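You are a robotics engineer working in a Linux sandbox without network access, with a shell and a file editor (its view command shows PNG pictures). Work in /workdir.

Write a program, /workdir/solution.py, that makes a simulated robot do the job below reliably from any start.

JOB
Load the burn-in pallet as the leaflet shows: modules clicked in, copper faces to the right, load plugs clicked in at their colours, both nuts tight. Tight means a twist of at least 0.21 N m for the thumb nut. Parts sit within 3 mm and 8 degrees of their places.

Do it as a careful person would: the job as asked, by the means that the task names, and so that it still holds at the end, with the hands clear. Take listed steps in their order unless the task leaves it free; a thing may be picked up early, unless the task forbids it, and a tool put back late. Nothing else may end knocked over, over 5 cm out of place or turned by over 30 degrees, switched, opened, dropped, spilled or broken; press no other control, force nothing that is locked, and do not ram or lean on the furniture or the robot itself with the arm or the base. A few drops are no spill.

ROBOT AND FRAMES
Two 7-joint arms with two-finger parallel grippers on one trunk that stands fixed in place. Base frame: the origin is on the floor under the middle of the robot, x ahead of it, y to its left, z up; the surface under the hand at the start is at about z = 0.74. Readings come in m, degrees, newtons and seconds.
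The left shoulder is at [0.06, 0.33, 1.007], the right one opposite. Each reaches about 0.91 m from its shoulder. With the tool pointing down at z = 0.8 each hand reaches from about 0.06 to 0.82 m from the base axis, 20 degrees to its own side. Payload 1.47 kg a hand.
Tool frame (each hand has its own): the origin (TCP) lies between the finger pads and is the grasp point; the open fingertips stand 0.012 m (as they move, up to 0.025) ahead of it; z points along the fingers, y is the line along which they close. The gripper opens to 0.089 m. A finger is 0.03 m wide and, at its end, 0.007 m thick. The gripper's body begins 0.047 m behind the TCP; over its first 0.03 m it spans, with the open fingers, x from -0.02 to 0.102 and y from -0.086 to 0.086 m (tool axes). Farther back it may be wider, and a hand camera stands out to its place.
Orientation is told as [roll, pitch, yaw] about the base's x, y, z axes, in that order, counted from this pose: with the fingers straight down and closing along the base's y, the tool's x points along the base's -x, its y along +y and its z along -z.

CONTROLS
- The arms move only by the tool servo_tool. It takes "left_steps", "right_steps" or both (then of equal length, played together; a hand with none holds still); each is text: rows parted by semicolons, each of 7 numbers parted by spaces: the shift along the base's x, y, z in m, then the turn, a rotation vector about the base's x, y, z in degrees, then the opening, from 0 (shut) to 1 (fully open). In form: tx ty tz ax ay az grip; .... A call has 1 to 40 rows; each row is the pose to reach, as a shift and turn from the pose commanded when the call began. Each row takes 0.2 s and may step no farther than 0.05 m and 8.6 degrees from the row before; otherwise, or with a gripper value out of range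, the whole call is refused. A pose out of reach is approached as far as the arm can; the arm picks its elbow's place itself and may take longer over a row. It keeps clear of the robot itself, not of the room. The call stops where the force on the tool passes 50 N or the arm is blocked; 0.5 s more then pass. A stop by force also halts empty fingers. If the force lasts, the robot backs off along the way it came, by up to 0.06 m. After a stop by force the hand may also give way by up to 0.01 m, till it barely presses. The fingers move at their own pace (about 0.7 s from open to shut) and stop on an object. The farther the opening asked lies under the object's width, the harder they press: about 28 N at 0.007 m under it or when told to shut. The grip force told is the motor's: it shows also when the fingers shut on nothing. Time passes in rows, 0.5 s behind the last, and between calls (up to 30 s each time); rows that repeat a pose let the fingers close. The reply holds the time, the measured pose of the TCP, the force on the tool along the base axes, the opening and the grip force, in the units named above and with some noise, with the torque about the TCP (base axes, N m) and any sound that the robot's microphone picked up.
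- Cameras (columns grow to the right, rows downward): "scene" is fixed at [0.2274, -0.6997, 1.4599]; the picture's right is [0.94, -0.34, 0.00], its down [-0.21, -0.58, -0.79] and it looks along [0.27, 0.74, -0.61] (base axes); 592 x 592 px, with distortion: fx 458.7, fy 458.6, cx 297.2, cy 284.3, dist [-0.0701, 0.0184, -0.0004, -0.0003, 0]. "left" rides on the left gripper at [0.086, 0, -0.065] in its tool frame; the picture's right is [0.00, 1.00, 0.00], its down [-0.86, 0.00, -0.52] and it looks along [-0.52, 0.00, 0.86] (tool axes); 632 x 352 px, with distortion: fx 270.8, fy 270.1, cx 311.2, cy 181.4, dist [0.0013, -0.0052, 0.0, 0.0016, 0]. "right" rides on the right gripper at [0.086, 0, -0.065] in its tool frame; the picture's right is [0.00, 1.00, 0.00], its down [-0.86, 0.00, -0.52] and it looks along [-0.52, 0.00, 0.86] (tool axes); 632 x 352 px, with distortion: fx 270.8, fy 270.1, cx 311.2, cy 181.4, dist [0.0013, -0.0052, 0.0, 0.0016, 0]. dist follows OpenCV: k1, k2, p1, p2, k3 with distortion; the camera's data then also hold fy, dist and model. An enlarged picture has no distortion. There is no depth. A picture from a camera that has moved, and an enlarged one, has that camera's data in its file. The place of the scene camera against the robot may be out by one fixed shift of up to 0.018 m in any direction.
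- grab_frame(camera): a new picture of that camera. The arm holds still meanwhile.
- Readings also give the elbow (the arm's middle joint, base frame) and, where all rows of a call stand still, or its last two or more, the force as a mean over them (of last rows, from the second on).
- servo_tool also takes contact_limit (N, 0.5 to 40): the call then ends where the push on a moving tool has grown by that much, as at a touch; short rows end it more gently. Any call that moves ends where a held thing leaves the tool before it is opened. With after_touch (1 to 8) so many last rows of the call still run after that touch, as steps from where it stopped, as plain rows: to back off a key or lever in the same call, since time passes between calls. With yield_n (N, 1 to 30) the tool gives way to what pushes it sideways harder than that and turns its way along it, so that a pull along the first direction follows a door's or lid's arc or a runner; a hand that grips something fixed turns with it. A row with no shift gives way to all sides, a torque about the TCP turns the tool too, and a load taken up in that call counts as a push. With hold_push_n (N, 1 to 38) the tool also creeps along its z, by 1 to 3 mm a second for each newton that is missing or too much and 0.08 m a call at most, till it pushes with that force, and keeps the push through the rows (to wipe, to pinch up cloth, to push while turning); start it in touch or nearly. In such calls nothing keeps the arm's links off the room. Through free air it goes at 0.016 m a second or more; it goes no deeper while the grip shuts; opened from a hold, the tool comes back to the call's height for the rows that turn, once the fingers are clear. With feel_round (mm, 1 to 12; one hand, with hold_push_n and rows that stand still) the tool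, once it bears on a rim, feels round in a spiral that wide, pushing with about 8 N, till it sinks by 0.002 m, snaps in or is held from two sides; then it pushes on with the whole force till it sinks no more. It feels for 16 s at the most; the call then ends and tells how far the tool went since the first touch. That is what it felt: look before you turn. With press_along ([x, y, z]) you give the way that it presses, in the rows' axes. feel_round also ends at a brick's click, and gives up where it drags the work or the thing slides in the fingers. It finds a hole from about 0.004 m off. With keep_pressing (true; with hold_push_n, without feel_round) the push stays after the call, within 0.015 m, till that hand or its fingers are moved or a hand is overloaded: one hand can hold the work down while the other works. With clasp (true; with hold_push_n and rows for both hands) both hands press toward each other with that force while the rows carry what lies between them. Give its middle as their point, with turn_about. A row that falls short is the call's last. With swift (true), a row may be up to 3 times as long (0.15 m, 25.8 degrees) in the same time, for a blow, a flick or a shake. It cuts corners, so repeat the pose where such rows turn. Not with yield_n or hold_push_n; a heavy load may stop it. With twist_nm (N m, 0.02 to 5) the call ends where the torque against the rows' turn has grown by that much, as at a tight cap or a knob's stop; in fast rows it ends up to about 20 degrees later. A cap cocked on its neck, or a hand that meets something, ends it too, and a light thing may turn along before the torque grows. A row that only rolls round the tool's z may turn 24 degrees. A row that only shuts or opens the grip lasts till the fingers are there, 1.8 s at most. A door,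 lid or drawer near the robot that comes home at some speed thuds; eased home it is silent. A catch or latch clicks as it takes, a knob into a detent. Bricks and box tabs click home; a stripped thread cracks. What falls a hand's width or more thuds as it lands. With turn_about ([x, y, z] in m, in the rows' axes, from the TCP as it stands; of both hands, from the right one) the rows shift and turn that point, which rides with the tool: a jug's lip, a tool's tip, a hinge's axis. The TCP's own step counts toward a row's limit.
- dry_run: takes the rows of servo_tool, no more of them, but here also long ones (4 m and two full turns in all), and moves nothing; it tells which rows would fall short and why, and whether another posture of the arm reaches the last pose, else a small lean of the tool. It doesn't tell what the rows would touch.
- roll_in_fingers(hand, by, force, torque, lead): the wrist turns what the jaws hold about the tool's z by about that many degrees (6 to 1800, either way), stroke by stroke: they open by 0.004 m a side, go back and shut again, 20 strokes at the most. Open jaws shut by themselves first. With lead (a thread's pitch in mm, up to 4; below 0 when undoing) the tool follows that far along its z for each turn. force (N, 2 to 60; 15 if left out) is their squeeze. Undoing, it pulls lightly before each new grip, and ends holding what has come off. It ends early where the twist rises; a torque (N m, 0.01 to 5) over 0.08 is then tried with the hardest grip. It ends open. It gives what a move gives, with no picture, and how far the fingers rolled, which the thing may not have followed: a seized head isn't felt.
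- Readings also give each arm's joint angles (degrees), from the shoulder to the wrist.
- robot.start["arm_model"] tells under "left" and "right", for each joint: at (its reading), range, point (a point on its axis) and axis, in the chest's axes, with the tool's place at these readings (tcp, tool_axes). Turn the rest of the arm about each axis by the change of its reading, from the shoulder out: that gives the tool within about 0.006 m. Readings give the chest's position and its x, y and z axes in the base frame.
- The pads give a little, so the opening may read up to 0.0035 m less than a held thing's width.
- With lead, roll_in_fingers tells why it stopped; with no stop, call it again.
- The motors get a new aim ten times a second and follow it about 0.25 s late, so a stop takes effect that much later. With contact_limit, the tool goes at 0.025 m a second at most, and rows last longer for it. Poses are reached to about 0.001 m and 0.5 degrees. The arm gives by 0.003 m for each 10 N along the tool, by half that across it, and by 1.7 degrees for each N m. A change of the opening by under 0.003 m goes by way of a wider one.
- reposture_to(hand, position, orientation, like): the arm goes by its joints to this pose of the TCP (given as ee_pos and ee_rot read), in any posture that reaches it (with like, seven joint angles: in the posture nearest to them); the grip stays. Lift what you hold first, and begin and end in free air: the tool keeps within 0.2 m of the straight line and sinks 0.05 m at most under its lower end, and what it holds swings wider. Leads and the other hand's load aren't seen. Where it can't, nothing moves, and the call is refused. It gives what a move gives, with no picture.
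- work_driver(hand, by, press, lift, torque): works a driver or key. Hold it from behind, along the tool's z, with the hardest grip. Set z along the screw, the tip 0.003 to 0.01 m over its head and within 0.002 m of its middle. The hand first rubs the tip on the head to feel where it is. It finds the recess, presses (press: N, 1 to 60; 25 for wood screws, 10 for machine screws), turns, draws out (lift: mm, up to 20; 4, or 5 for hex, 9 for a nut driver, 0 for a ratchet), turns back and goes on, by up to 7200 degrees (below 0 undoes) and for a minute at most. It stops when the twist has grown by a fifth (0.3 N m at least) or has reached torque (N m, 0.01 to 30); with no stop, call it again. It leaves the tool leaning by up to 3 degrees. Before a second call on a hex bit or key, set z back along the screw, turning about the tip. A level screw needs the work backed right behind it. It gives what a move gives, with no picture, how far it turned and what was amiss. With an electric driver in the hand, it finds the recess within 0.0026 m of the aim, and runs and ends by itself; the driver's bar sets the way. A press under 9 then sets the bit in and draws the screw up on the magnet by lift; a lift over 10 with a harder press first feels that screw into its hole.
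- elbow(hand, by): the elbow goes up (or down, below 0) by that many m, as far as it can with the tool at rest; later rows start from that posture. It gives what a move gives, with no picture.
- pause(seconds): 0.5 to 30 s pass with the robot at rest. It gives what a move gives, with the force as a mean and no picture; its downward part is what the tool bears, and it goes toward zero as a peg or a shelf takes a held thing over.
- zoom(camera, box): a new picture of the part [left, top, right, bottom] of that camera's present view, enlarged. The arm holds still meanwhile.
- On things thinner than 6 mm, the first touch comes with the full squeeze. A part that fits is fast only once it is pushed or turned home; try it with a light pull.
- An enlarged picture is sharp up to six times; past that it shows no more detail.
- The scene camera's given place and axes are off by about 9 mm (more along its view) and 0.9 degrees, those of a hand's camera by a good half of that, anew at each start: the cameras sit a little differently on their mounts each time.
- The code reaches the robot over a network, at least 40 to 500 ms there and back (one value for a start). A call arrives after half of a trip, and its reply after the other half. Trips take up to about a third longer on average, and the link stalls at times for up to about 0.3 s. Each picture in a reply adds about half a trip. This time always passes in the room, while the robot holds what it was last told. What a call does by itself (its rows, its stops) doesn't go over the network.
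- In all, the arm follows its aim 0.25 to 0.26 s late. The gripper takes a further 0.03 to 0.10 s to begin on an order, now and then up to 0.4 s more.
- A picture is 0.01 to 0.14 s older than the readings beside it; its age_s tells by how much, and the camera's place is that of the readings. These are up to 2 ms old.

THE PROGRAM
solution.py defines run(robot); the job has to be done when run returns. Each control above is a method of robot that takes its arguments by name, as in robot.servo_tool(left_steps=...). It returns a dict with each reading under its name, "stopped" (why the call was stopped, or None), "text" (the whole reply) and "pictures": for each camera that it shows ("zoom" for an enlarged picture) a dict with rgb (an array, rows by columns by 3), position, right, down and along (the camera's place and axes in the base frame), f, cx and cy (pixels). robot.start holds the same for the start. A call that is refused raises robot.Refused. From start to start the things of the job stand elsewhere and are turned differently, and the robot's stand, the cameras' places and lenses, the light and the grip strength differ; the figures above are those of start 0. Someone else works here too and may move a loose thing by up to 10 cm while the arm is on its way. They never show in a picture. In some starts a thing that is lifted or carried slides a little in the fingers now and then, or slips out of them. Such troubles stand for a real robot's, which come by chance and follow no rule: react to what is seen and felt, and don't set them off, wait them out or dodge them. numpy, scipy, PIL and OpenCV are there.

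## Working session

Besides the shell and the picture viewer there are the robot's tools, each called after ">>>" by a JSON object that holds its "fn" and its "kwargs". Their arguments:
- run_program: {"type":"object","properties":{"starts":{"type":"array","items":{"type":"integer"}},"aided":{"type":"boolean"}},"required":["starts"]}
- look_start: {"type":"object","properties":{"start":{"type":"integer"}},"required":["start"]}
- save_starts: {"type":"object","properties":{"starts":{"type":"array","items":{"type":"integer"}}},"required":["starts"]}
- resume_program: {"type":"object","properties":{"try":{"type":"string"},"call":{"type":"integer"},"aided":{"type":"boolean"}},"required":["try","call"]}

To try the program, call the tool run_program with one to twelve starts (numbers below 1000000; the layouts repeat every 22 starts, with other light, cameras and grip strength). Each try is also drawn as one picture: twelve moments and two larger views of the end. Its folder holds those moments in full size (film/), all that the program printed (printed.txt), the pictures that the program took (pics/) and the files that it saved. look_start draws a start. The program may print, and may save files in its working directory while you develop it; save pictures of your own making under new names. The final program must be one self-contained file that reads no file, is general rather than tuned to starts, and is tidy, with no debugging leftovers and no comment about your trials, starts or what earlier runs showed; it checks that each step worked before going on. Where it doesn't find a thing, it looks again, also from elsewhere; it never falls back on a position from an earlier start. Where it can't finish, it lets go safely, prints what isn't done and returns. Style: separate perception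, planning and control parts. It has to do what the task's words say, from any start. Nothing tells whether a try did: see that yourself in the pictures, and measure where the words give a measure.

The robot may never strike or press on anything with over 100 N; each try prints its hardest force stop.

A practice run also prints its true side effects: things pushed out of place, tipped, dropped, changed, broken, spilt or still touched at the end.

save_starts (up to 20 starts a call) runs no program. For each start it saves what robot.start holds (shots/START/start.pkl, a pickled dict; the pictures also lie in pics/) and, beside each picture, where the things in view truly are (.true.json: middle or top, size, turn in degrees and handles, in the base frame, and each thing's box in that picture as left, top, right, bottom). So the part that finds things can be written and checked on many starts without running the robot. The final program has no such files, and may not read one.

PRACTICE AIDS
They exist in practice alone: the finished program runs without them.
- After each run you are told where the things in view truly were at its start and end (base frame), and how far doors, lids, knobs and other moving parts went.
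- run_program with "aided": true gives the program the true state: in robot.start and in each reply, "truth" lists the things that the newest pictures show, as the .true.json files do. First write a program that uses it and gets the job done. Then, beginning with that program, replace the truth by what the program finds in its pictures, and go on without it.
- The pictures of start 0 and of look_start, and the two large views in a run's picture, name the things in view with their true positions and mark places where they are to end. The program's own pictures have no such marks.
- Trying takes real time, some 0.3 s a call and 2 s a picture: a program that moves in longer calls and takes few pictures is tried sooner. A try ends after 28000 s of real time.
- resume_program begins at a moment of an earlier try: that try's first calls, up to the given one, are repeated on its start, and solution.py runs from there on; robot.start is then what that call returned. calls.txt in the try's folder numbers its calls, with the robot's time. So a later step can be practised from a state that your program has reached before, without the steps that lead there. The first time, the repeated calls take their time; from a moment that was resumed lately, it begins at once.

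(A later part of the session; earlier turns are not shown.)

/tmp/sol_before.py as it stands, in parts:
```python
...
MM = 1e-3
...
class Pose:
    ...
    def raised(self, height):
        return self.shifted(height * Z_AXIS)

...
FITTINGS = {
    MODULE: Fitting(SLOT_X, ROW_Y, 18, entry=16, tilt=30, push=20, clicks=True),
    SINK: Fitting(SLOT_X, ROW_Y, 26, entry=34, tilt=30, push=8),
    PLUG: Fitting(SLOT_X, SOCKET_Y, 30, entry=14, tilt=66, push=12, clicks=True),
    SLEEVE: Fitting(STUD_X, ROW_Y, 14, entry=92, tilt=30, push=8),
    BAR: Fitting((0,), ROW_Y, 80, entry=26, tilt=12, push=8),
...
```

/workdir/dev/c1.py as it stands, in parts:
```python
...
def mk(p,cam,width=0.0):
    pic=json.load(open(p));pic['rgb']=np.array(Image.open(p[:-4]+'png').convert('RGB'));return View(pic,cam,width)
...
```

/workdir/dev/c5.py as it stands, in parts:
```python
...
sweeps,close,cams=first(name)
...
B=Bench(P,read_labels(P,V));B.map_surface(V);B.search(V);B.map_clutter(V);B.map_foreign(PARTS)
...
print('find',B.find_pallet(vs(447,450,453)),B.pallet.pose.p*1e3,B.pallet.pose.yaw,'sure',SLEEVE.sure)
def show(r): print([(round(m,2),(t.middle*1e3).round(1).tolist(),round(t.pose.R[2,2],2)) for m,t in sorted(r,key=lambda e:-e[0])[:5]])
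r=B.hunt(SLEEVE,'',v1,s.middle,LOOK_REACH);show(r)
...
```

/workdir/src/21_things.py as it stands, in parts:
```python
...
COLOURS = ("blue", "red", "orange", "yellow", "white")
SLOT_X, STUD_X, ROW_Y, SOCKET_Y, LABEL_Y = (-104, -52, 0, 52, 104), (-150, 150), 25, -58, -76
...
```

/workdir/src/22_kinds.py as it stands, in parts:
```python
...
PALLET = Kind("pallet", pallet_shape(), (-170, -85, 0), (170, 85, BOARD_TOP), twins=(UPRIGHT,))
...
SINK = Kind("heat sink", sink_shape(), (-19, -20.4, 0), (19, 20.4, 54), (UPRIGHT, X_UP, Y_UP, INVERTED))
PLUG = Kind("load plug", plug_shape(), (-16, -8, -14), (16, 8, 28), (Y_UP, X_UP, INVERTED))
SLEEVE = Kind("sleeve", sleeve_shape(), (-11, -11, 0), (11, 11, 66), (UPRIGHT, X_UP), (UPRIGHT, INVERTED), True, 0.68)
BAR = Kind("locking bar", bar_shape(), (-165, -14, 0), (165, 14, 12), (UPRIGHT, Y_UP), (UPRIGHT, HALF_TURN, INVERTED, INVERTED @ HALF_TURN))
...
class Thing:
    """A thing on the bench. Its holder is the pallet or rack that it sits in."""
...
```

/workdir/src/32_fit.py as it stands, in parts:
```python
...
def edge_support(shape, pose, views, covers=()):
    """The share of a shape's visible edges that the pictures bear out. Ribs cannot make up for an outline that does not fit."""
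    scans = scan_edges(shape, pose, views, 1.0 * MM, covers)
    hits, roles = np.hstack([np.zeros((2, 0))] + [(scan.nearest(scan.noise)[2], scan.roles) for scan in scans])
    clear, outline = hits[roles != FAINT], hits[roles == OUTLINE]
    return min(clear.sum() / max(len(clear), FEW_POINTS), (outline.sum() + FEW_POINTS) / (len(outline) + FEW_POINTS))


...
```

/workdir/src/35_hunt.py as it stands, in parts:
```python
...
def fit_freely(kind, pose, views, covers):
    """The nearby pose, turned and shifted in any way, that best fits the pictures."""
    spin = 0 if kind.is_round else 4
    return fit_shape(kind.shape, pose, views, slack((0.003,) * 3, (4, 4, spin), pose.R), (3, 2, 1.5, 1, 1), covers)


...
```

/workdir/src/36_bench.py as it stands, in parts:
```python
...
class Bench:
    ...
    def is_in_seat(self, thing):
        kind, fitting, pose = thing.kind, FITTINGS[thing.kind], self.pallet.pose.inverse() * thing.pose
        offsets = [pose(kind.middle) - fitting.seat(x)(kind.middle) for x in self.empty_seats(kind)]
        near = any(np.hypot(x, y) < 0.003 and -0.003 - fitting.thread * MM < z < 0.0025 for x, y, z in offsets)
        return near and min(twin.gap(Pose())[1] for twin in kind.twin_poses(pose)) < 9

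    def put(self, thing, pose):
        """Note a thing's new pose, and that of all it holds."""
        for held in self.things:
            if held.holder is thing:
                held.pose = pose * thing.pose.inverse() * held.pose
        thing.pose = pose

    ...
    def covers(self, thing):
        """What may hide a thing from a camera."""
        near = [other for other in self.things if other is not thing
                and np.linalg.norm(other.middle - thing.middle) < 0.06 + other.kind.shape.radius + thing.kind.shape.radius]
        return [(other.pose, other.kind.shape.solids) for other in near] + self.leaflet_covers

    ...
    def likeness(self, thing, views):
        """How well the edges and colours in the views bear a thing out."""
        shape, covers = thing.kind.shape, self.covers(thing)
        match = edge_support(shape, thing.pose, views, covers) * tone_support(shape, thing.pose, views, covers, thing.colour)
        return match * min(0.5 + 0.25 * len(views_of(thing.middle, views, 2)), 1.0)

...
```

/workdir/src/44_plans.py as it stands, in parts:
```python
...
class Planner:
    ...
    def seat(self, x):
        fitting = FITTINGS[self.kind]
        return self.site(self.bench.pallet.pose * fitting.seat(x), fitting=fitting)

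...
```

View /tmp/sheet.png

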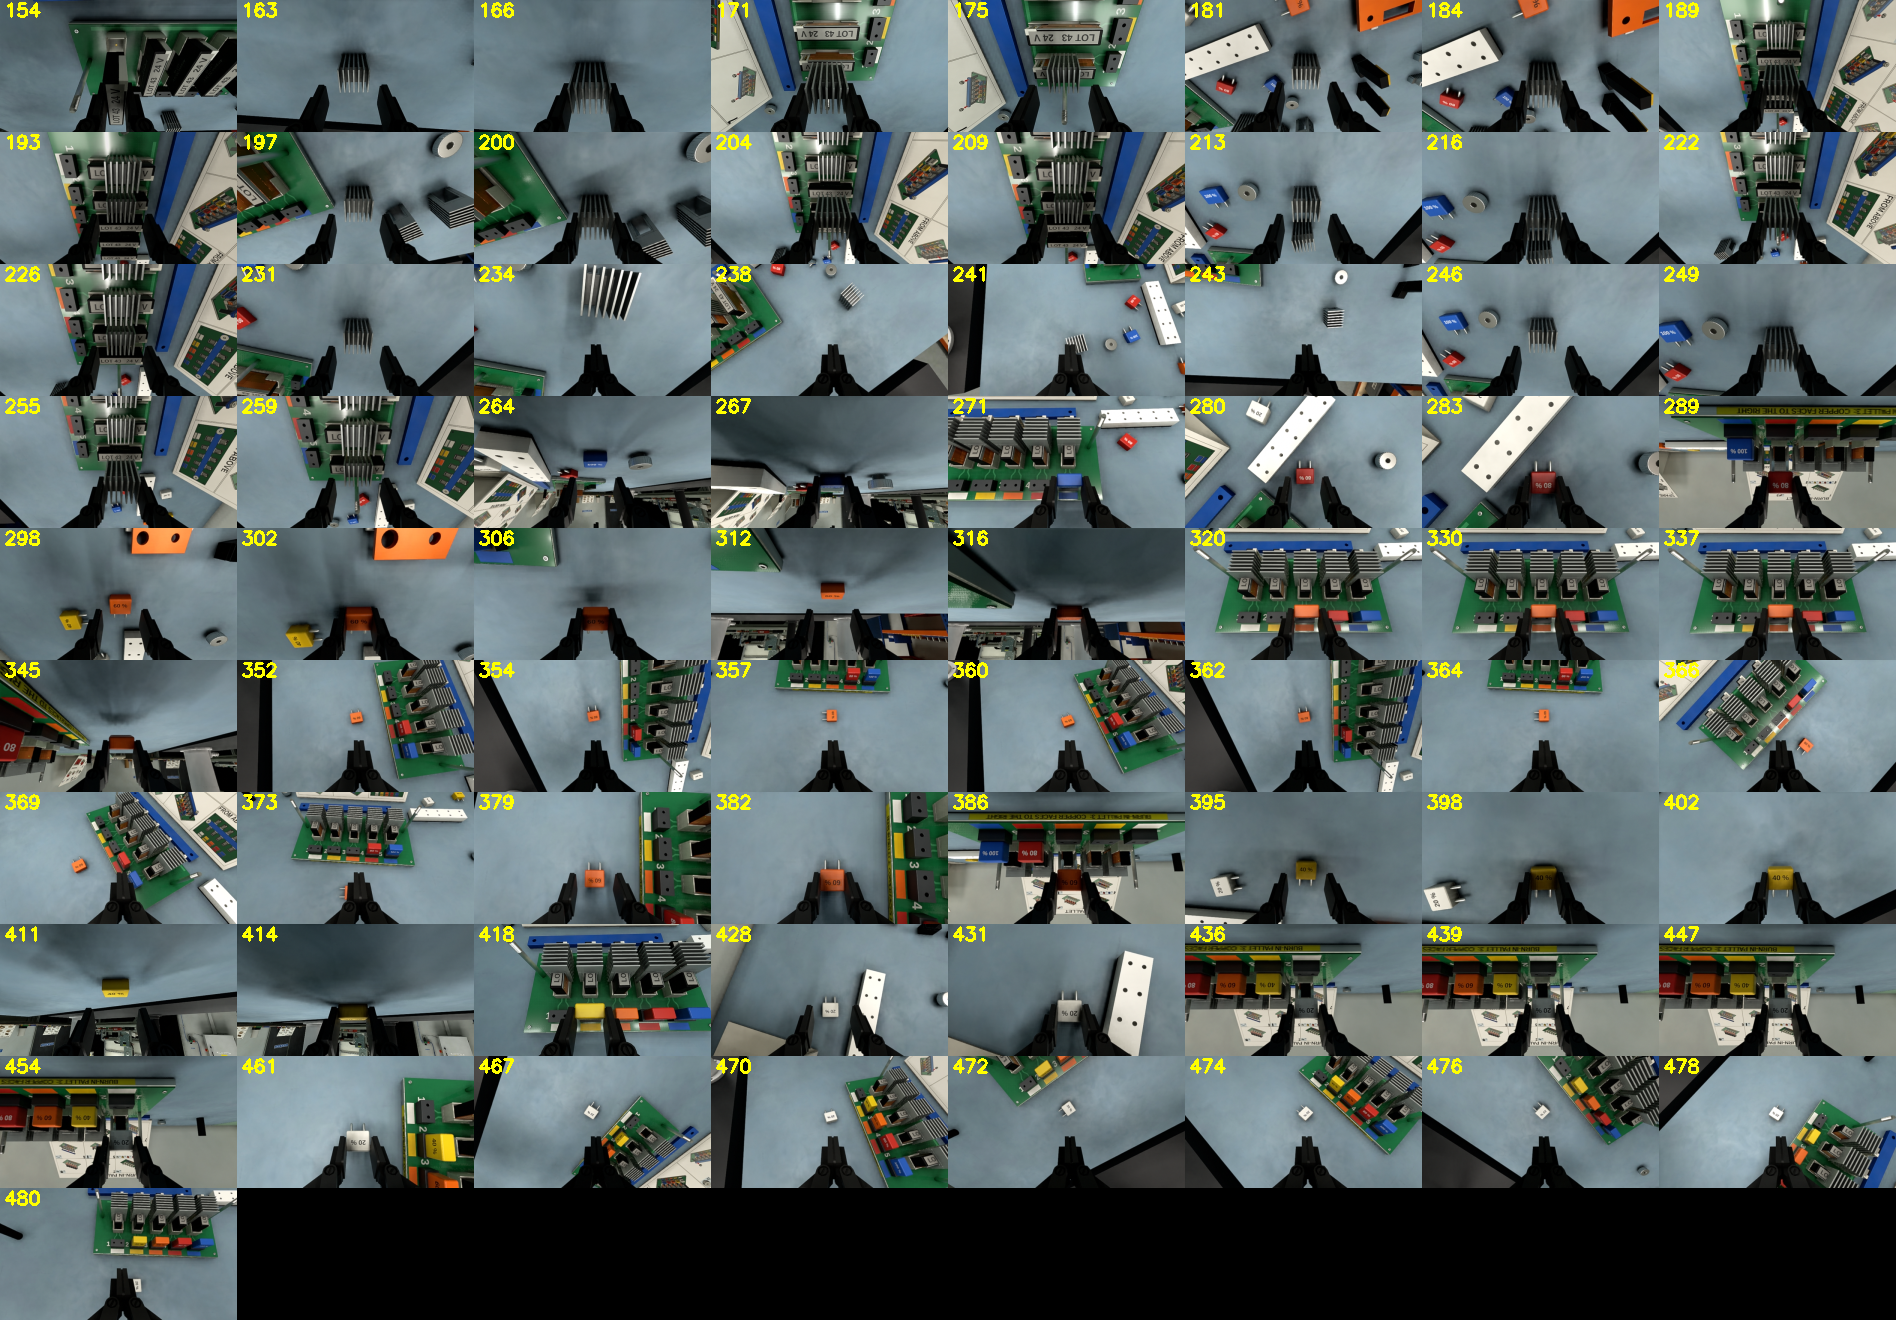

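```bash
cd /workdir && head -c 4200 runs/039_start22006/printed.txt | cut -c1-230; cd dev; python3 - <<'EOF'
s=open('c5.py').read()
s=s[:s.index("def show(r)")]+'''
def seats(kind,ns,xs,hand='right'):
    v=[mk(num[n],cams[hand]) for n in ns];o=[]
    for x in xs:
        best=0
        for level in np.arange(-FITTINGS[kind].thread,5,4):
            p=(B.pallet.pose*FITTINGS[kind].seat(x)).raised(level*MM)
            t=Thing(kind,fit_freely(kind,p,v,B.covers(Thing(kind,p))),[c for c in COLOURS if B.sockets[c]==x][0] if kind is PLUG else '')
            if B.is_in_seat(t): best=max(best,B.likeness(t,v))
        o.append('%d:%.2f'%(x,best))
    print(kind.name,ns,hand,'pallet %.2f'%edge_support(PALLET.shape,B.pallet.pose,v,B.covers(B.pallet)),*o)
for ns in ((447,450,466),(450,453,466)):
    seats(SLEEVE,ns,(-150,150));seats(BAR,ns,(0,))
B.things=[t for t in B.things if t.kind is not SINK]
for ns in ((447,450,466),(441,443,445)): seats(SINK,ns,SLOT_X)
B.put(B.pallet,P);B.things=[t for t in B.things if t.kind is not PLUG]
ns=[n for n in num if 150<n<260]
for hand in cams:
    good=[n for n in ns if edge_support(PALLET.shape,P,[mk(num[n],cams[hand])],B.covers(B.pallet))>.5]
    for i in range(0,len(good)-1,3): seats(SINK,good[i:i+3],SLOT_X,hand)
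'''
open('c6.py','w').write(s)
EOF
time OMP_NUM_THREADS=1 timeout 150 python3 -u c6.py; grep -n "sure" ../src/2*.py; sed -n '/def shows/,/def confirm/p' ../src/36_bench.py
```

```text
  870.5 []  0.00020 0.00060 0.00050 - [0.5994, -0.1827, 0.9279] [0.3, 20.0, -119.9] [-0.1, -0.4, 0.6]  []
(0, 0)
  872.8 ['cont']  0.00000 0.00007 -0.12049  [0.6006, -0.1811, 0.9082] [-0.2, 20.0, -120.1] [-0.2, 0.5, 0.1]  ["stopped in row 8 (right hand): TOUCH"]
  874.5 ['cont']  0.00000 0.00000 -0.10060  [0.6007, -0.1812, 0.9082] [-0.2, 20.0, -120.1] [-0.6, -0.2, 0.3]  ["stopped in row 5 (right hand): TOUCH"]
  876.2 ['cont']  0.00000 0.00000 -0.10060  [0.6004, -0.1813, 0.9082] [-0.3, 20.0, -120.1] [0.8, -0.2, 0.8]  ["stopped in row 5 (right hand): TOUCH"]
  887.3 ['hold', 'pres', 'feel']  0.00000 0.00000 0.00000 0 [0.6004, -0.1824, 0.8285] [0.4, 19.9, -119.9] [-0.4, -0.1, 0.1] [0.0, -0.57, 1.05] ['the right tool went since the first touch: [0.0005, -0.0005, -0.0618]']
  888.2 [] -0.00014 -0.00024 0.00041  [0.6004, -0.1824, 0.8285] [0.4, 19.9, -119.9] [0.4, -0.8, -0.8]  []
  890.4 ['cont']  0.00000 0.00000 -0.02090  [0.6006, -0.1823, 0.8163] [0.4, 19.9, -119.9] [-0.6, -0.3, 0.6]  ["stopped in row 7 (right hand): TOUCH"]
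left 0.0007000000000000339 [ 0.6004 -0.1824  0.8163] [ 0.6006 -0.1823  0.8163]
  894.3 []  -0.00100 -0.00020 0.11230 [0.5995, -0.1828, 0.9283] [0.0, 20.0, -120.1] [-0.9, -0.2, -1.4]  []
(0.001, 0.0005)
  901.1 ['cont']  0.00097 0.00057 -0.12090  [0.6007, -0.1821, 0.8161] [0.0, 20.0, -120.1] [-0.1, 1.1, 0.4]  ["stopped in row 31 (right hand): TOUCH"]
left 0.000500000000000056 [ 0.6004 -0.1821  0.8161] [ 0.6007 -0.1821  0.8161]
  905.1 []  -0.00100 -0.00050 0.11250 [0.5997, -0.1824, 0.9297] [0.0, 19.9, -120.1] [0.1, 0.7, -1.0]  []
(0.002, 0.001)
  910.1 ['cont']  0.00188 0.00092 -0.12144  [0.6012, -0.1822, 0.8547] [0.0, 19.9, -120.1] [-1.6, 0.4, -0.9]  ["stopped in row 22 (right hand): TOUCH"]
  911.5 ['cont']  0.00000 0.00000 -0.04710  [0.6013, -0.1822, 0.8552] [0.0, 19.9, -120.1] [-1.3, -0.1, -0.5]  ["stopped in row 3 (right hand): TOUCH"]
  912.8 ['cont']  0.00000 0.00000 -0.04710  [0.6012, -0.1822, 0.8548] [0.0, 19.9, -120.1] [0.5, 0.6, -0.2]  ["stopped in row 3 (right hand): TOUCH"]
  932.5 ['hold', 'pres', 'feel']  0.00000 0.00000 0.00000 0 [0.6014, -0.1834, 0.8153] [-0.7, 22.0, -118.0] [-11.3, 0.6, 10.9] [-1.44, -0.32, 6.83] ['the right tool went since the first touch: [0.0006, -0.0009, -0.0008]']
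  933.4 [] -0.00455 0.00010 0.00633 0 [0.6005, -0.1841, 0.8163] [-0.5, 21.8, -118.4] [1.1, 2.9, -0.8]  []
left 0.0007000000000000339 [ 0.6010418 -0.1836786  0.815698 ] [ 0.6005 -0.1841  0.8163]
  937.3 []  -0.00164 0.00108 0.11290  [0.5987, -0.185, 0.9299] [-0.5, 21.0, -119.1] [-0.1, 0.3, -0.5]  []
(0, 0)
  941.0 ['cont']  0.00043 0.00148 -0.12180  [0.5997, -0.1835, 0.89] [0.1, 21.0, -119.8] [2.3, 2.2, -0.1]  ["stopped in row 15 (right hand): TOUCH"]
  942.4 ['cont']  0.00000 0.00000 -0.08240  [0.5997, -0.1835, 0.89] [0.1, 20.9, -119.7] [2.3, 3.0, 0.4]  ["stopped in row 4 (right hand): TOUCH"]
  943.8 ['cont']  0.00000 0.00000 -0.08240  [0.5997, -0.1836, 0.89] [0.1, 20.9, -119.8] [1.9, 1.7, 0.1]  ["stopped in row 4 (right hand): TOUCH"]
  952.8 ['hold', 'pres', 'feel']  0.00000 0.00000 0.00000 0 [0.6017, -0.1823, 0.8166] [-0.9, 17.1, -118.9] [0.0, 0.9, 0.4] [-0.13, 0.25, 2.41] ['the right tool went since the first touch: [0.002, 0.0015, -0.0731]', 'stopped in row
left 0.0010000000000000009 [ 0.6017 -0.1823  0.8166] [ 0.6017 -0.1823  0.8166]
  953.9 []  0.00000 0.00000 0.00000 0 [0.6017, -0.1823, 0.8166] [-0.9, 17.1, -118.9] [-0.1, -0.4, 0.8] [0.36, 0.25, 0.63] []
  971.2 ['hold', 'pres', 'feel']  0.00000 0.00000 0.00000 0 [0.5996, -0.1831, 0.8157] [-1.0, 18.7, -118.8] [-2.3, -1.8, 10.9] [0.14, 0.35, 7.55] ['the right tool went since the first touch: [-0.0023, -0.0009, -0.0008]']
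  972.1 [] -0.00077 -0.00052 0.00659  [0.5987, -0.1834, 0.8157] [-0.9, 18.7, -118.9] [4.8, -0.2, -0.3]  []
[ 0.59937034 -0.18317655  0.8157    ]
  973.8 []  0.00000 0.00000 0.00000 0 [0.5987, -0.1834, 0.8156] [-0.8, 18.7, -118.9] [0.0, 0.3, 0.3] [0.14, -0.14, -0.24] []
  974.9 []  0.00000 0.00000 0.00400 0 [0.5964, -0.1828, 0.8193] [-1.4, 18.3, -119.1] [-0.3, -0.5, 0.6]  []
  977.5 []  0.00290 -0.00037 0.05639  [0.5999, -0
[('power module', 5), ('heat sink', 5), ('load plug', 5), ('sleeve', 2), ('locking bar', 1), ('thumb nut', 1)]
follow False [583.  -19.9 739.8] -89.99999999999999
find True [571.4 -31.  739.8] -97.25874240580606 sure 0.68
sleeve (447, 450, 466) right pallet 0.69 -150:0.00 150:0.79
locking bar (447, 450, 466) right pallet 0.69 0:0.01
sleeve (450, 453, 466) right pallet 0.71 -150:0.00 150:0.77
locking bar (450, 453, 466) right pallet 0.71 0:0.01
heat sink (447, 450, 466) right pallet 0.62 -104:0.71 -52:0.74 0:0.82 52:0.85 104:0.81
heat sink (441, 443, 445) right pallet 0.56 -104:0.55 -52:0.61 0:0.56 52:0.80 104:0.82
heat sink [153, 156, 159] left pallet 0.69 -104:0.14 -52:0.00 0:0.00 52:0.00 104:0.11
heat sink [165, 167, 169] left pallet 0.62 -104:0.10 -52:0.00 0:0.00 52:0.09 104:0.05
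heat sink [173, 177, 186] left pallet 0.67 -104:0.00 -52:0.00 0:0.12 52:0.16 104:0.00
heat sink [189, 194, 197] left pallet 0.66 -104:0.00 -52:0.09 0:0.15 52:0.00 104:0.00
heat sink [201, 205, 208] left pallet 0.72 -104:0.53 -52:0.11 0:0.18 52:0.00 104:0.00
heat sink [212, 217, 228] left pallet 0.59 -104:0.00 -52:0.39 0:0.00 52:0.08 104:0.12
heat sink [238, 241, 246] right pallet 0.66 -104:0.00 -52:0.50 0:0.74 52:0.17 104:0.00
../src/22_kinds.py:17:    sure: float = 0.5
    def shows(self, thing, views):
        """Whether the views show a thing where it is believed to be."""
        return refit(thing.kind, thing.pose, views, self.covers(thing), 0.002, 2.0)[1] > DOUBTFUL

    def confirm(self, thing, views, shift=0.004, degrees=4.0):
real	0m29.440s
user	0m22.061s
sys	0m1.349s
```

```bash
cd /workdir && ls && grep -n "FLAT_BONUS\|def is_in_seat" -r src/ && sed -n 1,400p src/36_bench.py
```

```text
data
dev
keep
old
pics
runs
shots
solution.py
src
start0
src/36_bench.py:10:FLAT_BONUS, FOREIGN_PENALTY, MISS_PENALTY = 0.12, 0.18, 0.04
src/36_bench.py:49:    def is_in_seat(self, thing):
src/36_bench.py:249:        return [(self.merit(thing, views) + FLAT_BONUS * (thing in flat), thing)
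# =============================================================================
# Perception: the state of the bench
# =============================================================================

ROUGH_FLOOR = 0.74
CHART, FINE_CHART = Chart(*AREA, 0.002), Chart(*AREA, 0.001)
CLUTTER_LEVELS = np.arange(0.0, 0.081, 0.01)
LEAFLET_SLOPE, LEAFLET_TOP, LEAFLET_SKEW = 1.74, 0.27, 0.035
DOUBTFUL, PALLET_IN_PLACE = 0.35, 0.5
FLAT_BONUS, FOREIGN_PENALTY, MISS_PENALTY = 0.12, 0.18, 0.04


class Bench:
    """Where the known things are, and how high everything else stands above the bench."""

    def __init__(self, pallet, sockets):
        self.floor, self.sockets = pallet.p[2], sockets
        self.pallet = Thing(PALLET, pallet)
        self.things = [self.pallet]
        self.surface, self.foreign = np.zeros(CHART.shape, bool), {}
        self.leaflets, self.clutter = np.zeros((2, *CHART.shape), np.float32)
        self.failed_reaches, self.misses = [], []

    def of_kind(self, kind):
        return [thing for thing in self.things if thing.kind is kind]

    def loose(self, kind, colour=""):
        return [thing for thing in self.of_kind(kind) if thing.holder is not self.pallet and thing.colour == colour]

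    def seated(self, *kinds):
        return [thing for thing in self.things if thing.kind in kinds and thing.holder is self.pallet]

    def empty_seats(self, kind):
        taken = [self.pallet.pose.inverse()(thing.middle)[0] / MM for thing in self.seated(kind)]
        return [x for x in FITTINGS[kind].xs if all(abs(x - other) > 10 for other in taken)]

    def lacking(self, kind):
        """One entry for each thing of a kind that is not known: its colour, if it has one."""
        if kind is PLUG:
            return [colour for colour in COLOURS if all(thing.colour != colour for thing in self.things)]
        return [""] * (PARTS.get(kind, 1) - len(self.of_kind(kind)))

    def has_room_for(self, thing, rivals):
        return thing.colour in self.lacking(thing.kind) and not any(map(thing.overlaps, rivals))

    def is_on_pallet(self, thing):
        return (np.abs(self.pallet.pose.inverse()(thing.corners)[:, :2]) / MM < PALLET.high[:2]).all(axis=1).any()

    def is_in_seat(self, thing):
        kind, fitting, pose = thing.kind, FITTINGS[thing.kind], self.pallet.pose.inverse() * thing.pose
        offsets = [pose(kind.middle) - fitting.seat(x)(kind.middle) for x in self.empty_seats(kind)]
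        near = any(np.hypot(x, y) < 0.003 and -0.003 - fitting.thread * MM < z < 0.0025 for x, y, z in offsets)
        return near and min(twin.gap(Pose())[1] for twin in kind.twin_poses(pose)) < 9

    def put(self, thing, pose):
        """Note a thing's new pose, and that of all it holds."""
        for held in self.things:
            if held.holder is thing:
                held.pose = pose * thing.pose.inverse() * held.pose
        thing.pose = pose

    def forget(self, thing):
        self.things = [other for other in self.things if thing not in (other, other.holder)]

    def give_up(self, thing):
        """Forget a part that did not lie as believed, and trust the same sight less from now on."""
        self.forget(thing)
        self.misses.append(thing)

    @cached_property
    def leaflet_covers(self):
        """Steps of boxes that lie inside the leaflets."""
        boxes = []
        for level in np.arange(0.02, LEAFLET_TOP, 0.02):
            for row, column, rows, columns, _ in cv2.connectedComponentsWithStats(np.uint8(self.leaflets.T >= level))[2][1:]:
                low, high = CHART.places([(row, column), (row + rows, column + columns)])
                boxes.append(((low[0] + LEAFLET_SKEW / 2, low[1], self.floor), (*high, self.floor + level)))
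        return [(Pose(), np.array(boxes))]

    def covers(self, thing):
        """What may hide a thing from a camera."""
        near = [other for other in self.things if other is not thing
                and np.linalg.norm(other.middle - thing.middle) < 0.06 + other.kind.shape.radius + thing.kind.shape.radius]
        return [(other.pose, other.kind.shape.solids) for other in near] + self.leaflet_covers

    def views_of(self, point, views, count=4):
        return views_of(point, views, count, self.leaflet_covers)

    def likeness(self, thing, views):
        """How well the edges and colours in the views bear a thing out."""
        shape, covers = thing.kind.shape, self.covers(thing)
        match = edge_support(shape, thing.pose, views, covers) * tone_support(shape, thing.pose, views, covers, thing.colour)
        return match * min(0.5 + 0.25 * len(views_of(thing.middle, views, 2)), 1.0)

    def relief(self, margin, without=(), clutter=True):
        """The height above the bench of whatever stands at each cell of the fine chart, grown by a margin."""
        pieces = [thing.pose(piece) for thing in self.things if thing not in without for piece in thing.kind.pieces]
        heights = np.zeros(FINE_CHART.shape, np.float32)
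        for corners in sorted(pieces, key=lambda corners: corners[:, 2].max()):
            FINE_CHART.draw(heights, corners, corners[:, 2].max() - self.floor + margin, margin)
        rest = cv2.dilate(np.maximum(self.leaflets, self.clutter * clutter), disc(margin / CHART.cell))
        return np.maximum(heights, cv2.resize(rest + margin * (rest > 0), FINE_CHART.shape[::-1]))

    def free_spots(self, without):
        """For each cell of the chart, how far the bare bench reaches around it."""
        bare = self.surface & (self.relief(0.0, without)[::2, ::2] == 0)
        return cv2.distanceTransform(np.uint8(bare), cv2.DIST_L2, 5) * CHART.cell

    def map_surface(self, views):
        """Find how far the bench reaches, and the leaflets that lean on it."""
        bare = np.any([CHART.marked(view, has_tone(view.hsv, "bench") & view.clear, self.floor) for view in views], axis=0)
        rows, columns = (np.flatnonzero(bare.sum(axis=axis) * CHART.cell > 0.25) for axis in (1, 0))
        self.surface[rows[0]:rows[-1], columns[0]:columns[-1]] = True
        white = sum(np.int32(CHART.marked(view, has_tone(view.hsv, "white") & view.clear, self.floor)) for view in views)
        seen = sum(np.int32(CHART.marked(view, view.clear, self.floor)) for view in views)
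        paper = np.uint8((2 * white >= seen) & (seen > 0) & self.surface & ~bare & (self.relief(0.0)[::2, ::2] == 0))
        for outline in cv2.findContours(cv2.morphologyEx(paper, cv2.MORPH_OPEN, disc(1)), cv2.RETR_EXTERNAL, 1)[0]:
            if min(cv2.minAreaRect(outline)[1]) * CHART.cell > 0.04 and outline[:, 0, 1].max() > rows[-1] - 10:
                card = cv2.fillConvexPoly(np.zeros(CHART.shape, np.uint8), cv2.convexHull(outline), 1)
                card[outline[:, 0, 1].min() + int(LEAFLET_SKEW / CHART.cell):] = 0
                behind_foot = np.cumsum(np.maximum.accumulate(card, axis=0), axis=0, dtype=np.float32) * CHART.cell
                self.leaflets = np.maximum(self.leaflets, np.minimum(LEAFLET_SLOPE * behind_foot, LEAFLET_TOP))

    def unexplained(self, view, relief):
        """The pixels of a view that show neither the bare bench nor anything in a relief."""
        pixels = np.dstack(np.meshgrid(*(np.arange(2, count, 4) for count in view.size)))
        known = ~CHART.lookup(self.surface, view.lift(pixels, self.floor))
        for height in np.arange(0.002, min(LEAFLET_TOP, view.pose.p[2] - self.floor), 0.006):
            known |= FINE_CHART.lookup(relief, view.lift(pixels, self.floor + height)) > height
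        known = cv2.resize(np.uint8(known), tuple(view.size), interpolation=cv2.INTER_NEAREST) > 0
        return view.clear & ~known & ~has_tone(view.hsv, "bench")

    def map_clutter(self, views):
        """Carve out the things that belong to no known kind, where the views show the bench."""
        relief = self.relief(0.005, clutter=False)
        masks = [(view, has_tone(view.hsv, "bench") & view.clear, self.unexplained(view, relief)) for view in views]
        standing = np.any([CHART.marked(view, odd, self.floor) for view, _, odd in masks], axis=0)
        heights = np.zeros(CHART.shape, np.float32)
        for level in CLUTTER_LEVELS:
            standing &= ~np.any([CHART.marked(view, bare, self.floor + level) for view, bare, _ in masks], axis=0)
            standing = cv2.morphologyEx(np.uint8(standing), cv2.MORPH_OPEN, disc(1)) > 0
            heights[standing] = level + CLUTTER_LEVELS[1]
        seen = sum(np.int32(CHART.marked(view, view.clear, self.floor)) for view in views)
        self.clutter = np.where(seen >= 2, heights, np.maximum(heights, self.clutter))

    def map_foreign(self, kinds):
        """Note where parts are unlikely to turn up: off the bench, on a leaflet or, unless one is missing now, among the clutter."""
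        outside = ~ndimage.binary_erosion(self.surface, iterations=5) | (self.leaflets > 0)
        cluttered = cv2.dilate(self.clutter, disc(0.04 / CHART.cell)) > 0
        self.foreign.update({kind: outside if self.lacking(kind) else outside | cluttered for kind in kinds})

    def unknown_spots(self, reach):
        """Points round which all the clutter lies, the highest share of it first."""
        left, spots = np.float32(self.clutter > 0), []
        while left.sum() * CHART.cell ** 2 > 2e-4:
            share = cv2.blur(left, (int(reach / CHART.cell),) * 2) * left
            spots.append(np.array([*CHART.places(np.unravel_index(share.argmax(), share.shape)), self.floor]))
            left[np.linalg.norm(CHART.points() - spots[-1][:2], axis=2) < reach] = 0.0
        return spots

    def shows(self, thing, views):
        """Whether the views show a thing where it is believed to be."""
        return refit(thing.kind, thing.pose, views, self.covers(thing), 0.002, 2.0)[1] > DOUBTFUL

    def confirm(self, thing, views, shift=0.004, degrees=4.0):
        """Refit a thing to the views; False if they show that it is no longer there."""
        pose, match = refit(thing.kind, thing.pose, views, self.covers(thing), shift, degrees)
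        if match > DOUBTFUL:
            self.put(thing, right_way_round(thing.kind, pose, views, self.covers(thing)))
        return match > DOUBTFUL

    def follow_pallet(self, views):
        """Refit the pallet, as far as the views show it; False if they show that it has gone."""
        pallet, covers = self.pallet, self.covers(self.pallet)
        if sum(scan.count for scan in scan_edges(PALLET.shape, pallet.pose, views, MM, covers)) < 60:
            return True
        pose = fit_shape(PALLET.shape, pallet.pose, views, slack((0.001, 0.001, 0), (0, 0, 0.2)), covers=covers)
        if edge_support(PALLET.shape, pose, views, covers) < PALLET_IN_PLACE:
            return self.confirm(pallet, views, 0.01, 4.0)
        self.put(pallet, pose)
        return True

    def find_pallet(self, views):
        """Find the pallet after it has been moved; False if the views do not show it."""
        before = self.pallet.pose
        self.put(self.pallet, min(guess_pallet(views, self.floor), key=lambda pose: pose.gap(before)[1]))
        if not self.confirm(self.pallet, views, 0.016, 4.0):
            self.put(self.pallet, before)
            return False
        return True

    def update(self, views, low, high):
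        """Bring a part of the bench up to date, as far as things lie as usual."""
        for thing in list(self.things):
            near = self.views_of(thing.middle, views)
            inside = ((thing.middle[:2] > low) & (thing.middle[:2] < high)).all()
            if inside and len(near) > 1 and self.pallet not in (thing, thing.holder) and not self.confirm(thing, near):
                self.forget(thing)
        self.search(views, low, high, caution=0.15)
        self.map_clutter(views)

    def search(self, views, low=AREA[0], high=AREA[1], caution=0.0):
        """Look for the missing things that lie as usual in a part of the bench."""
        chart = Chart(np.maximum(low, AREA[0]), np.minimum(high, AREA[1]), CHART.cell)
        points = chart.points()
        allowed = CHART.lookup(self.surface, points) & (FINE_CHART.lookup(self.relief(0.0, clutter=False), points) == 0)
        found = [(match, Thing(kind, pose)) for kind in (RACK, *PARTS) if self.lacking(kind) for pose, match
                 in detect(kind, views, chart, self.floor, allowed, len(self.lacking(kind)), self.leaflet_covers)]
        self.add(found, views, caution)
        self.add(self.racked_plugs(views), views, caution)

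    def racked_plugs(self, views):
        for rack, y in grid(self.of_kind(RACK), RACK_Y):
            plug = Thing(PLUG, rack.pose * Pose(np.array([0, y, RACK_TOP]) * MM), holder=rack)
            plug.pose, match = settle_on_edges(PLUG, plug.pose, self.views_of(plug.middle, views), self.covers(plug), shift=0.002)
            yield match, plug

    def add(self, found, views, caution):
        """Take in the likeliest of the things found, as far as they are missing and leave each other room."""
        for _, thing in sorted(found, key=lambda entry: -entry[0]):
            near = self.views_of(thing.middle, views)
            thing.pose = right_way_round(thing.kind, thing.pose, near, self.covers(thing))
            if thing.kind is PLUG:
                thing.colour = plug_colour(thing.pose, near, self.covers(thing))
            rivals = [other for other in self.things if other is not thing.holder]
            if self.has_room_for(thing, rivals) and self.likeness(thing, near) > thing.kind.sure + caution:
                self.things.append(thing)

    def misses_near(self, thing):
        """How often a part has been given up at about the place of a thing; one with another side up counts half."""
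        near = [miss for miss in self.misses if np.linalg.norm(thing.middle - miss.middle) < SAME_PLACE]
        return sum(1.0 if dot(miss.pose.R[2], thing.pose.R[2]) > 0.9 else 0.5 for miss in near)

    def merit(self, guess, views):
        """The likeness of a guess, less what speaks against its place."""
        is_foreign = CHART.lookup(self.foreign[guess.kind], guess.middle)
        return self.likeness(guess, views) - FOREIGN_PENALTY * is_foreign - MISS_PENALTY * self.misses_near(guess)

    def hunt(self, kind, colour, views, point, reach):
        """Guesses at a missing part near a point, however it lies, each with its merit."""
        reliefs = cv2.erode(self.relief(0.0, clutter=False), disc(3)), self.relief(0.004)
        poses = Hunt(kind, colour, views, *reliefs, self.floor).likely_poses(Chart(point - reach, point + reach, 0.004))
        seats = [self.pallet.pose * FITTINGS[kind].seat(x) for x in self.empty_seats(kind)]
        poses += [seat.raised(level * MM) for seat in seats if np.abs(seat.p - point)[:2].max() < reach
                  for level in np.arange(-FITTINGS[kind].thread, 11, 4)]
        tilted = [Thing(kind, fit_freely(kind, pose, views, self.covers(Thing(kind, pose))), colour) for pose in poses]
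        flat = [Thing(kind, settle_on_edges(kind, pose, views, self.covers(thing), 0.003, 4.0)[0], colour)
                for thing in tilted if (pose := kind.laid_flat(thing.pose, self.floor))]
        return [(self.merit(thing, views) + FLAT_BONUS * (thing in flat), thing)
                for thing in tilted + flat if self.has_room_for(thing, self.of_kind(kind))]

    def hunt_everywhere(self, kind, colour, views, reach=0.1):
        """Guesses at a missing part from all over the bench, each with its merit."""
        tiles = Chart(*AREA, 2 * reach).points().reshape(-1, 2) + reach
        tiles = [np.array([*tile, self.floor]) for tile in tiles if CHART.lookup(self.surface, tile + corners_of((-reach,) * 2, (reach,) * 2)).any()]
        return [guess for tile in tiles if len(self.views_of(tile, views)) > 1
                for guess in self.hunt(kind, colour, self.views_of(tile, views), tile, reach)]

    def take_in(self, thing, views):
        """Note a part that a hunt has found. One that lies in a seat counts as loaded, unless it has to lock there."""
        thing.pose = thing.kind.usual_twin(thing.pose)
        if not FITTINGS[thing.kind].locks and self.is_in_seat(thing):
            thing.holder = self.pallet
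        self.things.append(thing)
        self.map_clutter(views)
```

```bash
cd /workdir && cat src/56_handler.py
```

```text
# =============================================================================
# Control: handling a part
# =============================================================================

AS_PLANNED, UNSEEN_SLIDE = 0.004, 0.002
SEATED, NEARLY_SEATED = 0.002, 0.012
TIGHTENING_TORQUE, PROOF_TORQUE = 0.3, 0.28
PRESSING_FORCE, NUDGING_FORCE = 3.5, 8.0


class Handler:
    """Picks parts up, and puts them into their seats or down on the bench."""

    def __init__(self, mover, scout):
        self.mover, self.scout = mover, scout

    @property
    def bench(self):
        return self.mover.bench

    @property
    def arm(self):
        return self.mover.arm

    def run(self, thing, carry, x):
        """Do one carry, toward the seat at x. A reach that fails is noted, so that the next plan tries another."""
        try:
            pick = self.take_hold(thing, carry)
            if pick:
                self.deliver(thing, pick, carry, x)
        except Mishap:
            self.bench.failed_reaches.append((carry.place if self.mover.load else carry.pick).tool)
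            raise

    def deliver(self, thing, pick, carry, x):
        if carry.use == "slide":
            self.slide(carry)
        elif thing.kind is NUT and self.bench.is_in_seat(thing) and self.is_fast():
            self.let_go(pick, self.bench.pallet)
        else:
            self.mover.rise(0.02)
            if carry.use == "fit":
                self.fit(carry.place, x)
            else:
                self.set_down(carry.place)

    def lose(self, thing, what):
        """Give up on where a thing is: it has to be found anew."""
        self.bench.give_up(thing)
        raise Mishap(what, thing.middle)

    def nudge(self, thing):
        """Shift a part that cannot be picked up as it lies, and give up on where it is."""
        if stroke := Nudger(self.bench, thing).plan():
            self.bench.failed_reaches += [stroke.heading, stroke.start]
            arm = self.mover.use(stroke.hand)
            arm.opening = 0.0
            self.mover.hover(stroke.start)
            self.scout.sight(thing, [arm.look()])
            if self.lower(stroke.start, FINE * np.arange(3, -12 if stroke.presses else -1, -1)) < LEAST_DEPTH:
                start = arm.target.raised(-stroke.presses * PRESSING_FORCE / STIFFNESS)
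                arm.follow([start], FINE)
                arm.creep([start.shifted(stroke.shift)] * 2, NUDGING_FORCE)
                arm.follow([arm.target.shifted(FINE * (Z_AXIS if stroke.presses else -unit(stroke.shift)))], FINE)
            self.mover.rise(HOVER)
        self.lose(thing, f"the {thing} could not be picked up as it lay")

    def take_hold(self, thing, carry):
        """Shut the fingers on a part; returns the stop, or None if the part lies too far from where it was planned for."""
        mover, before = self.mover, thing.pose
        if thing.kind is BAR:
            self.scout.sight(thing, self.scout.look_round(thing.middle, 2))
        arm = mover.use(carry.hand)
        arm.opening = carry.pick.opening
        mover.hover(carry.pick.moved(thing.pose * before.inverse()).gate, 0.0)
        self.scout.sight(thing, [arm.look()])
        if farthest_move(thing.kind, before, thing.pose) > AS_PLANNED:
            return None
        pick = carry.pick.moved(thing.pose * before.inverse())
        if not mover.reach_in(pick):
            mover.withdraw(pick)
            self.lose(thing, f"the hand met something on its way to the {thing}")
        arm.set_fingers(0.0)
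        view = arm.look()
        if abs(arm.width - carry.width) > 0.003:
            mover.withdraw(pick)
            self.lose(thing, f"the fingers missed the {thing}")
        held = squared_by_pads(carry.grasp.inverse(), view.tool.inverse() * pick.part)
        thing.holder, mover.load = None, Load(thing, arm.width, held, learn_looks(thing.kind, held, view))
        return pick

    def look_at_load(self):
        """Take a picture, and note how the load has slid in the fingers; returns the picture."""
        load, view = self.mover.load, self.arm.look()
        load.held = pose_in_fingers(load.looks, load.held, view)
        self.mover.check_load()
        return view

    def line_up(self, stop, x=None):
        """Hover over a stop, on the bench or in the seat at x; returns it as load and pallet now are."""
        mover, load, pallet = self.mover, self.mover.load, self.bench.pallet
        kind = load.thing.kind
        height = HOVER if x is None else (FITTINGS[kind].entry + 10) * MM
        for _ in range(5):
            before = pallet.pose
            mover.hover(stop.tool, height)
            view = self.look_at_load()
            if x is not None and not self.bench.follow_pallet([view]):
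                self.scout.find_pallet()
                mover.hover(stop.tool, height)
            part = pallet.pose * before.inverse() * stop.part
            tool = part * load.held.inverse()
            if farthest_move(kind, stop.tool * load.held, part) < AS_PLANNED and tool.gap(stop.tool)[1] < 3:
                return Stop(part, tool, stop.opening, stop.way_out)
            planner = Planner(self.bench, load.thing)
            site = planner.site(part) if x is None else planner.seat(x)
            stop = site.stop_for(self.arm.hand, load.held.inverse(), load.width)
            if not stop:
                break
        raise Mishap(f"the {load.thing} cannot be put down as it is held", load.thing.middle)

    def let_go(self, stop, holder=None):
        thing = self.mover.load.thing
        thing.pose, thing.holder = stop.part, holder
        self.mover.withdraw(stop)

    def lower(self, tool, levels):
        """Lower the load over a tool pose through some levels, until it touches; returns how far above the pose it stops."""
        arm = self.arm
        start = arm.target.p[2] - tool.p[2]
        arm.creep([tool.raised(level) for level in (start, *(level for level in levels if level < start))])
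        self.mover.check_load()
        return arm.pose.p[2] - tool.p[2]

    def set_down(self, stop):
        thing, stop = self.mover.load.thing, self.line_up(stop)
        if self.lower(stop.tool, FINE * np.arange(3, -10, -1)) > NEARLY_SEATED:
            self.mover.rise(HOVER)
            raise Mishap(f"the {thing} met something on its way down", stop.part.p)
        self.let_go(stop)

    def slide(self, carry):
        arm, thing = self.arm, self.mover.load.thing
        start, shift = arm.target, carry.place.part.p - carry.pick.part.p
        arm.creep([start.raised(0.001), start.raised(0.001).shifted(shift), start.shifted(shift)], force=8.0)
        self.let_go(replace(carry.place, part=thing.pose.shifted((arm.target.p - start.p) * (1, 1, 0))))

    def fit(self, stop, x):
        """Put the load into the seat at x, and see that it is there.

        Further tries aim a little to either side, as the load may have slid along the pads without showing it.
        """
        thing = self.mover.load.thing
        fitting = FITTINGS[thing.kind]
        for aside in (0.0, UNSEEN_SLIDE, -UNSEEN_SLIDE):
            stop = self.line_up(stop, x)
            left = self.insert(stop.tool.shifted(aside * unit(np.cross(stop.tool.R[:, 1], Z_AXIS))), fitting)
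            if left < min(NEARLY_SEATED, fitting.entry * MM / 2):
                break
            self.mover.rise(fitting.entry * MM)
        else:
            raise Mishap(f"the {thing} does not go in", thing.middle)
        if fitting.clicks:
            self.arm.bear_down()
        is_home = self.screw_on() if fitting.thread else left < SEATED
        self.let_go(replace(stop, part=stop.part.raised(-fitting.thread * MM)), self.bench.pallet)
        if not (is_home and (fitting.clicks or self.scout.sees(thing))):
            self.lose(thing, f"the {thing} is not in its seat")

    def insert(self, tool, fitting):
        """Lower the load into its seat, on past any light bump, and feel for the way in where it bears on a rim.

        Returns how far it stays above the seat: nothing once it has clicked, and all the way if it should have.
        """
        arm, clicks, entry = self.arm, self.arm.clicks, fitting.entry * MM
        steps = FINE * np.arange(3, -5, -1)
        levels = [*(level for level in entry + steps[:6] if level > steps[0]), *steps]
        left, past_rims = self.lower(tool, levels), SEATED if fitting.locks else NEARLY_SEATED
        for _ in range(0 if fitting.locks else 2):
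            if left > SEATED:
                left = self.lower(tool, sorted({*levels, *(left + steps[4:])}, reverse=True))
        for _ in range(3):
            if arm.clicks > clicks or left < past_rims:
                break
            arm.feel_round(fitting.push)
            self.mover.check_load()
            before, left = left, arm.pose.p[2] - tool.p[2]
            if arm.clicks <= clicks and left > SEATED:
                left = self.lower(arm.target.raised(-left), levels)
            if left > before - 0.001:
                break
        if not fitting.clicks:
            return left
        if arm.clicks <= clicks and left < SEATED:
            arm.push(fitting.push)
        return 0.0 if arm.clicks > clicks else entry

    def is_fast(self):
        """Try the load with a light pull."""
        start = self.arm.target
        held_back = not self.arm.creep([start.raised(0.001 * k) for k in range(1, 7)], force=2.5)
        self.arm.creep([start])
        return held_back

    def run_down(self, degrees):
        """Turn the nut between the fingers by so much at most; returns how far until it got tight, or None."""
        turned = 0.0
        while degrees - turned > 30:
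            rolled, tight = self.arm.roll(min(degrees - turned, 1800), TIGHTENING_TORQUE)
            turned += max(rolled, 90)
            if tight:
                return turned
        return None

    def screw_on(self):
        """Screw the load down its stud; True if it got tight there. A nut that binds on the way is taken off again."""
        thread, nut = 360 * FITTINGS[NUT].thread / THREAD_PITCH, self.mover.load.thing
        turned = self.run_down(thread + 720)
        if turned and turned < thread / 2:
            self.arm.roll(-turned - 540, 2 * TIGHTENING_TORQUE)
            self.arm.set_fingers(0.0)
            if not self.is_fast():
                self.mover.rise(HOVER)
                raise Mishap(f"the {nut} binds on its thread", nut.middle)
            return False
        return turned is not None

    def prove_tight(self):
        """Turn the nut between the fingers until it stands the proof torque; True if it does."""
        return self.arm.twist(PROOF_TORQUE) or (self.run_down(1440) is not None and self.arm.twist(PROOF_TORQUE))

    def push_home(self, fitting):
        """Push the part between the fingers down; True if it clicks."""
        arm, clicks = self.arm, self.arm.clicks
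        arm.set_fingers(0.0)
        arm.push(fitting.push)
        arm.bear_down()
        return arm.clicks > clicks

    def secure(self, thing):
        """Take hold of a seated part again, and turn it tight or push it home; True if that worked."""
        carry, pallet = Planner(self.bench, thing).revisit(), self.bench.pallet
        if not carry:
            return False
        before, arm = pallet.pose, self.mover.use(carry.hand)
        arm.opening = carry.pick.opening
        self.mover.hover(carry.pick.tool)
        if not self.bench.follow_pallet([arm.look()]):
            self.scout.find_pallet()
            return False
        stop = carry.pick.moved(pallet.pose * before.inverse())
        done = self.mover.reach_in(stop) and (self.prove_tight() if thing.kind is NUT else self.push_home(FITTINGS[thing.kind]))
        self.mover.withdraw(stop)
        self.bench.failed_reaches += [stop.tool] * (not done)
        return done

    def free_hand(self):
        """Put whatever is held down, on the bare bench if it can be, and forget it; returns where it was left."""
        mover, load = self.mover, self.mover.load
        if not load:
            return []
        for _ in range(3):
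            stop = mover.load and Planner(self.bench, load.thing).set_down(self.arm.hand, load.held.inverse(), load.width)
            if stop:
                try:
                    self.set_down(stop)
                except Mishap:
                    self.bench.failed_reaches.append(stop.tool)
        if mover.load:
            self.arm.creep([self.arm.target.raised(self.bench.floor - self.arm.target.p[2])])
            self.let_go(Stop(self.arm.pose * load.held, self.arm.pose, load.width + 0.01, HOVER * Z_AXIS))
        self.bench.forget(load.thing)
        return [load.thing.middle]
```

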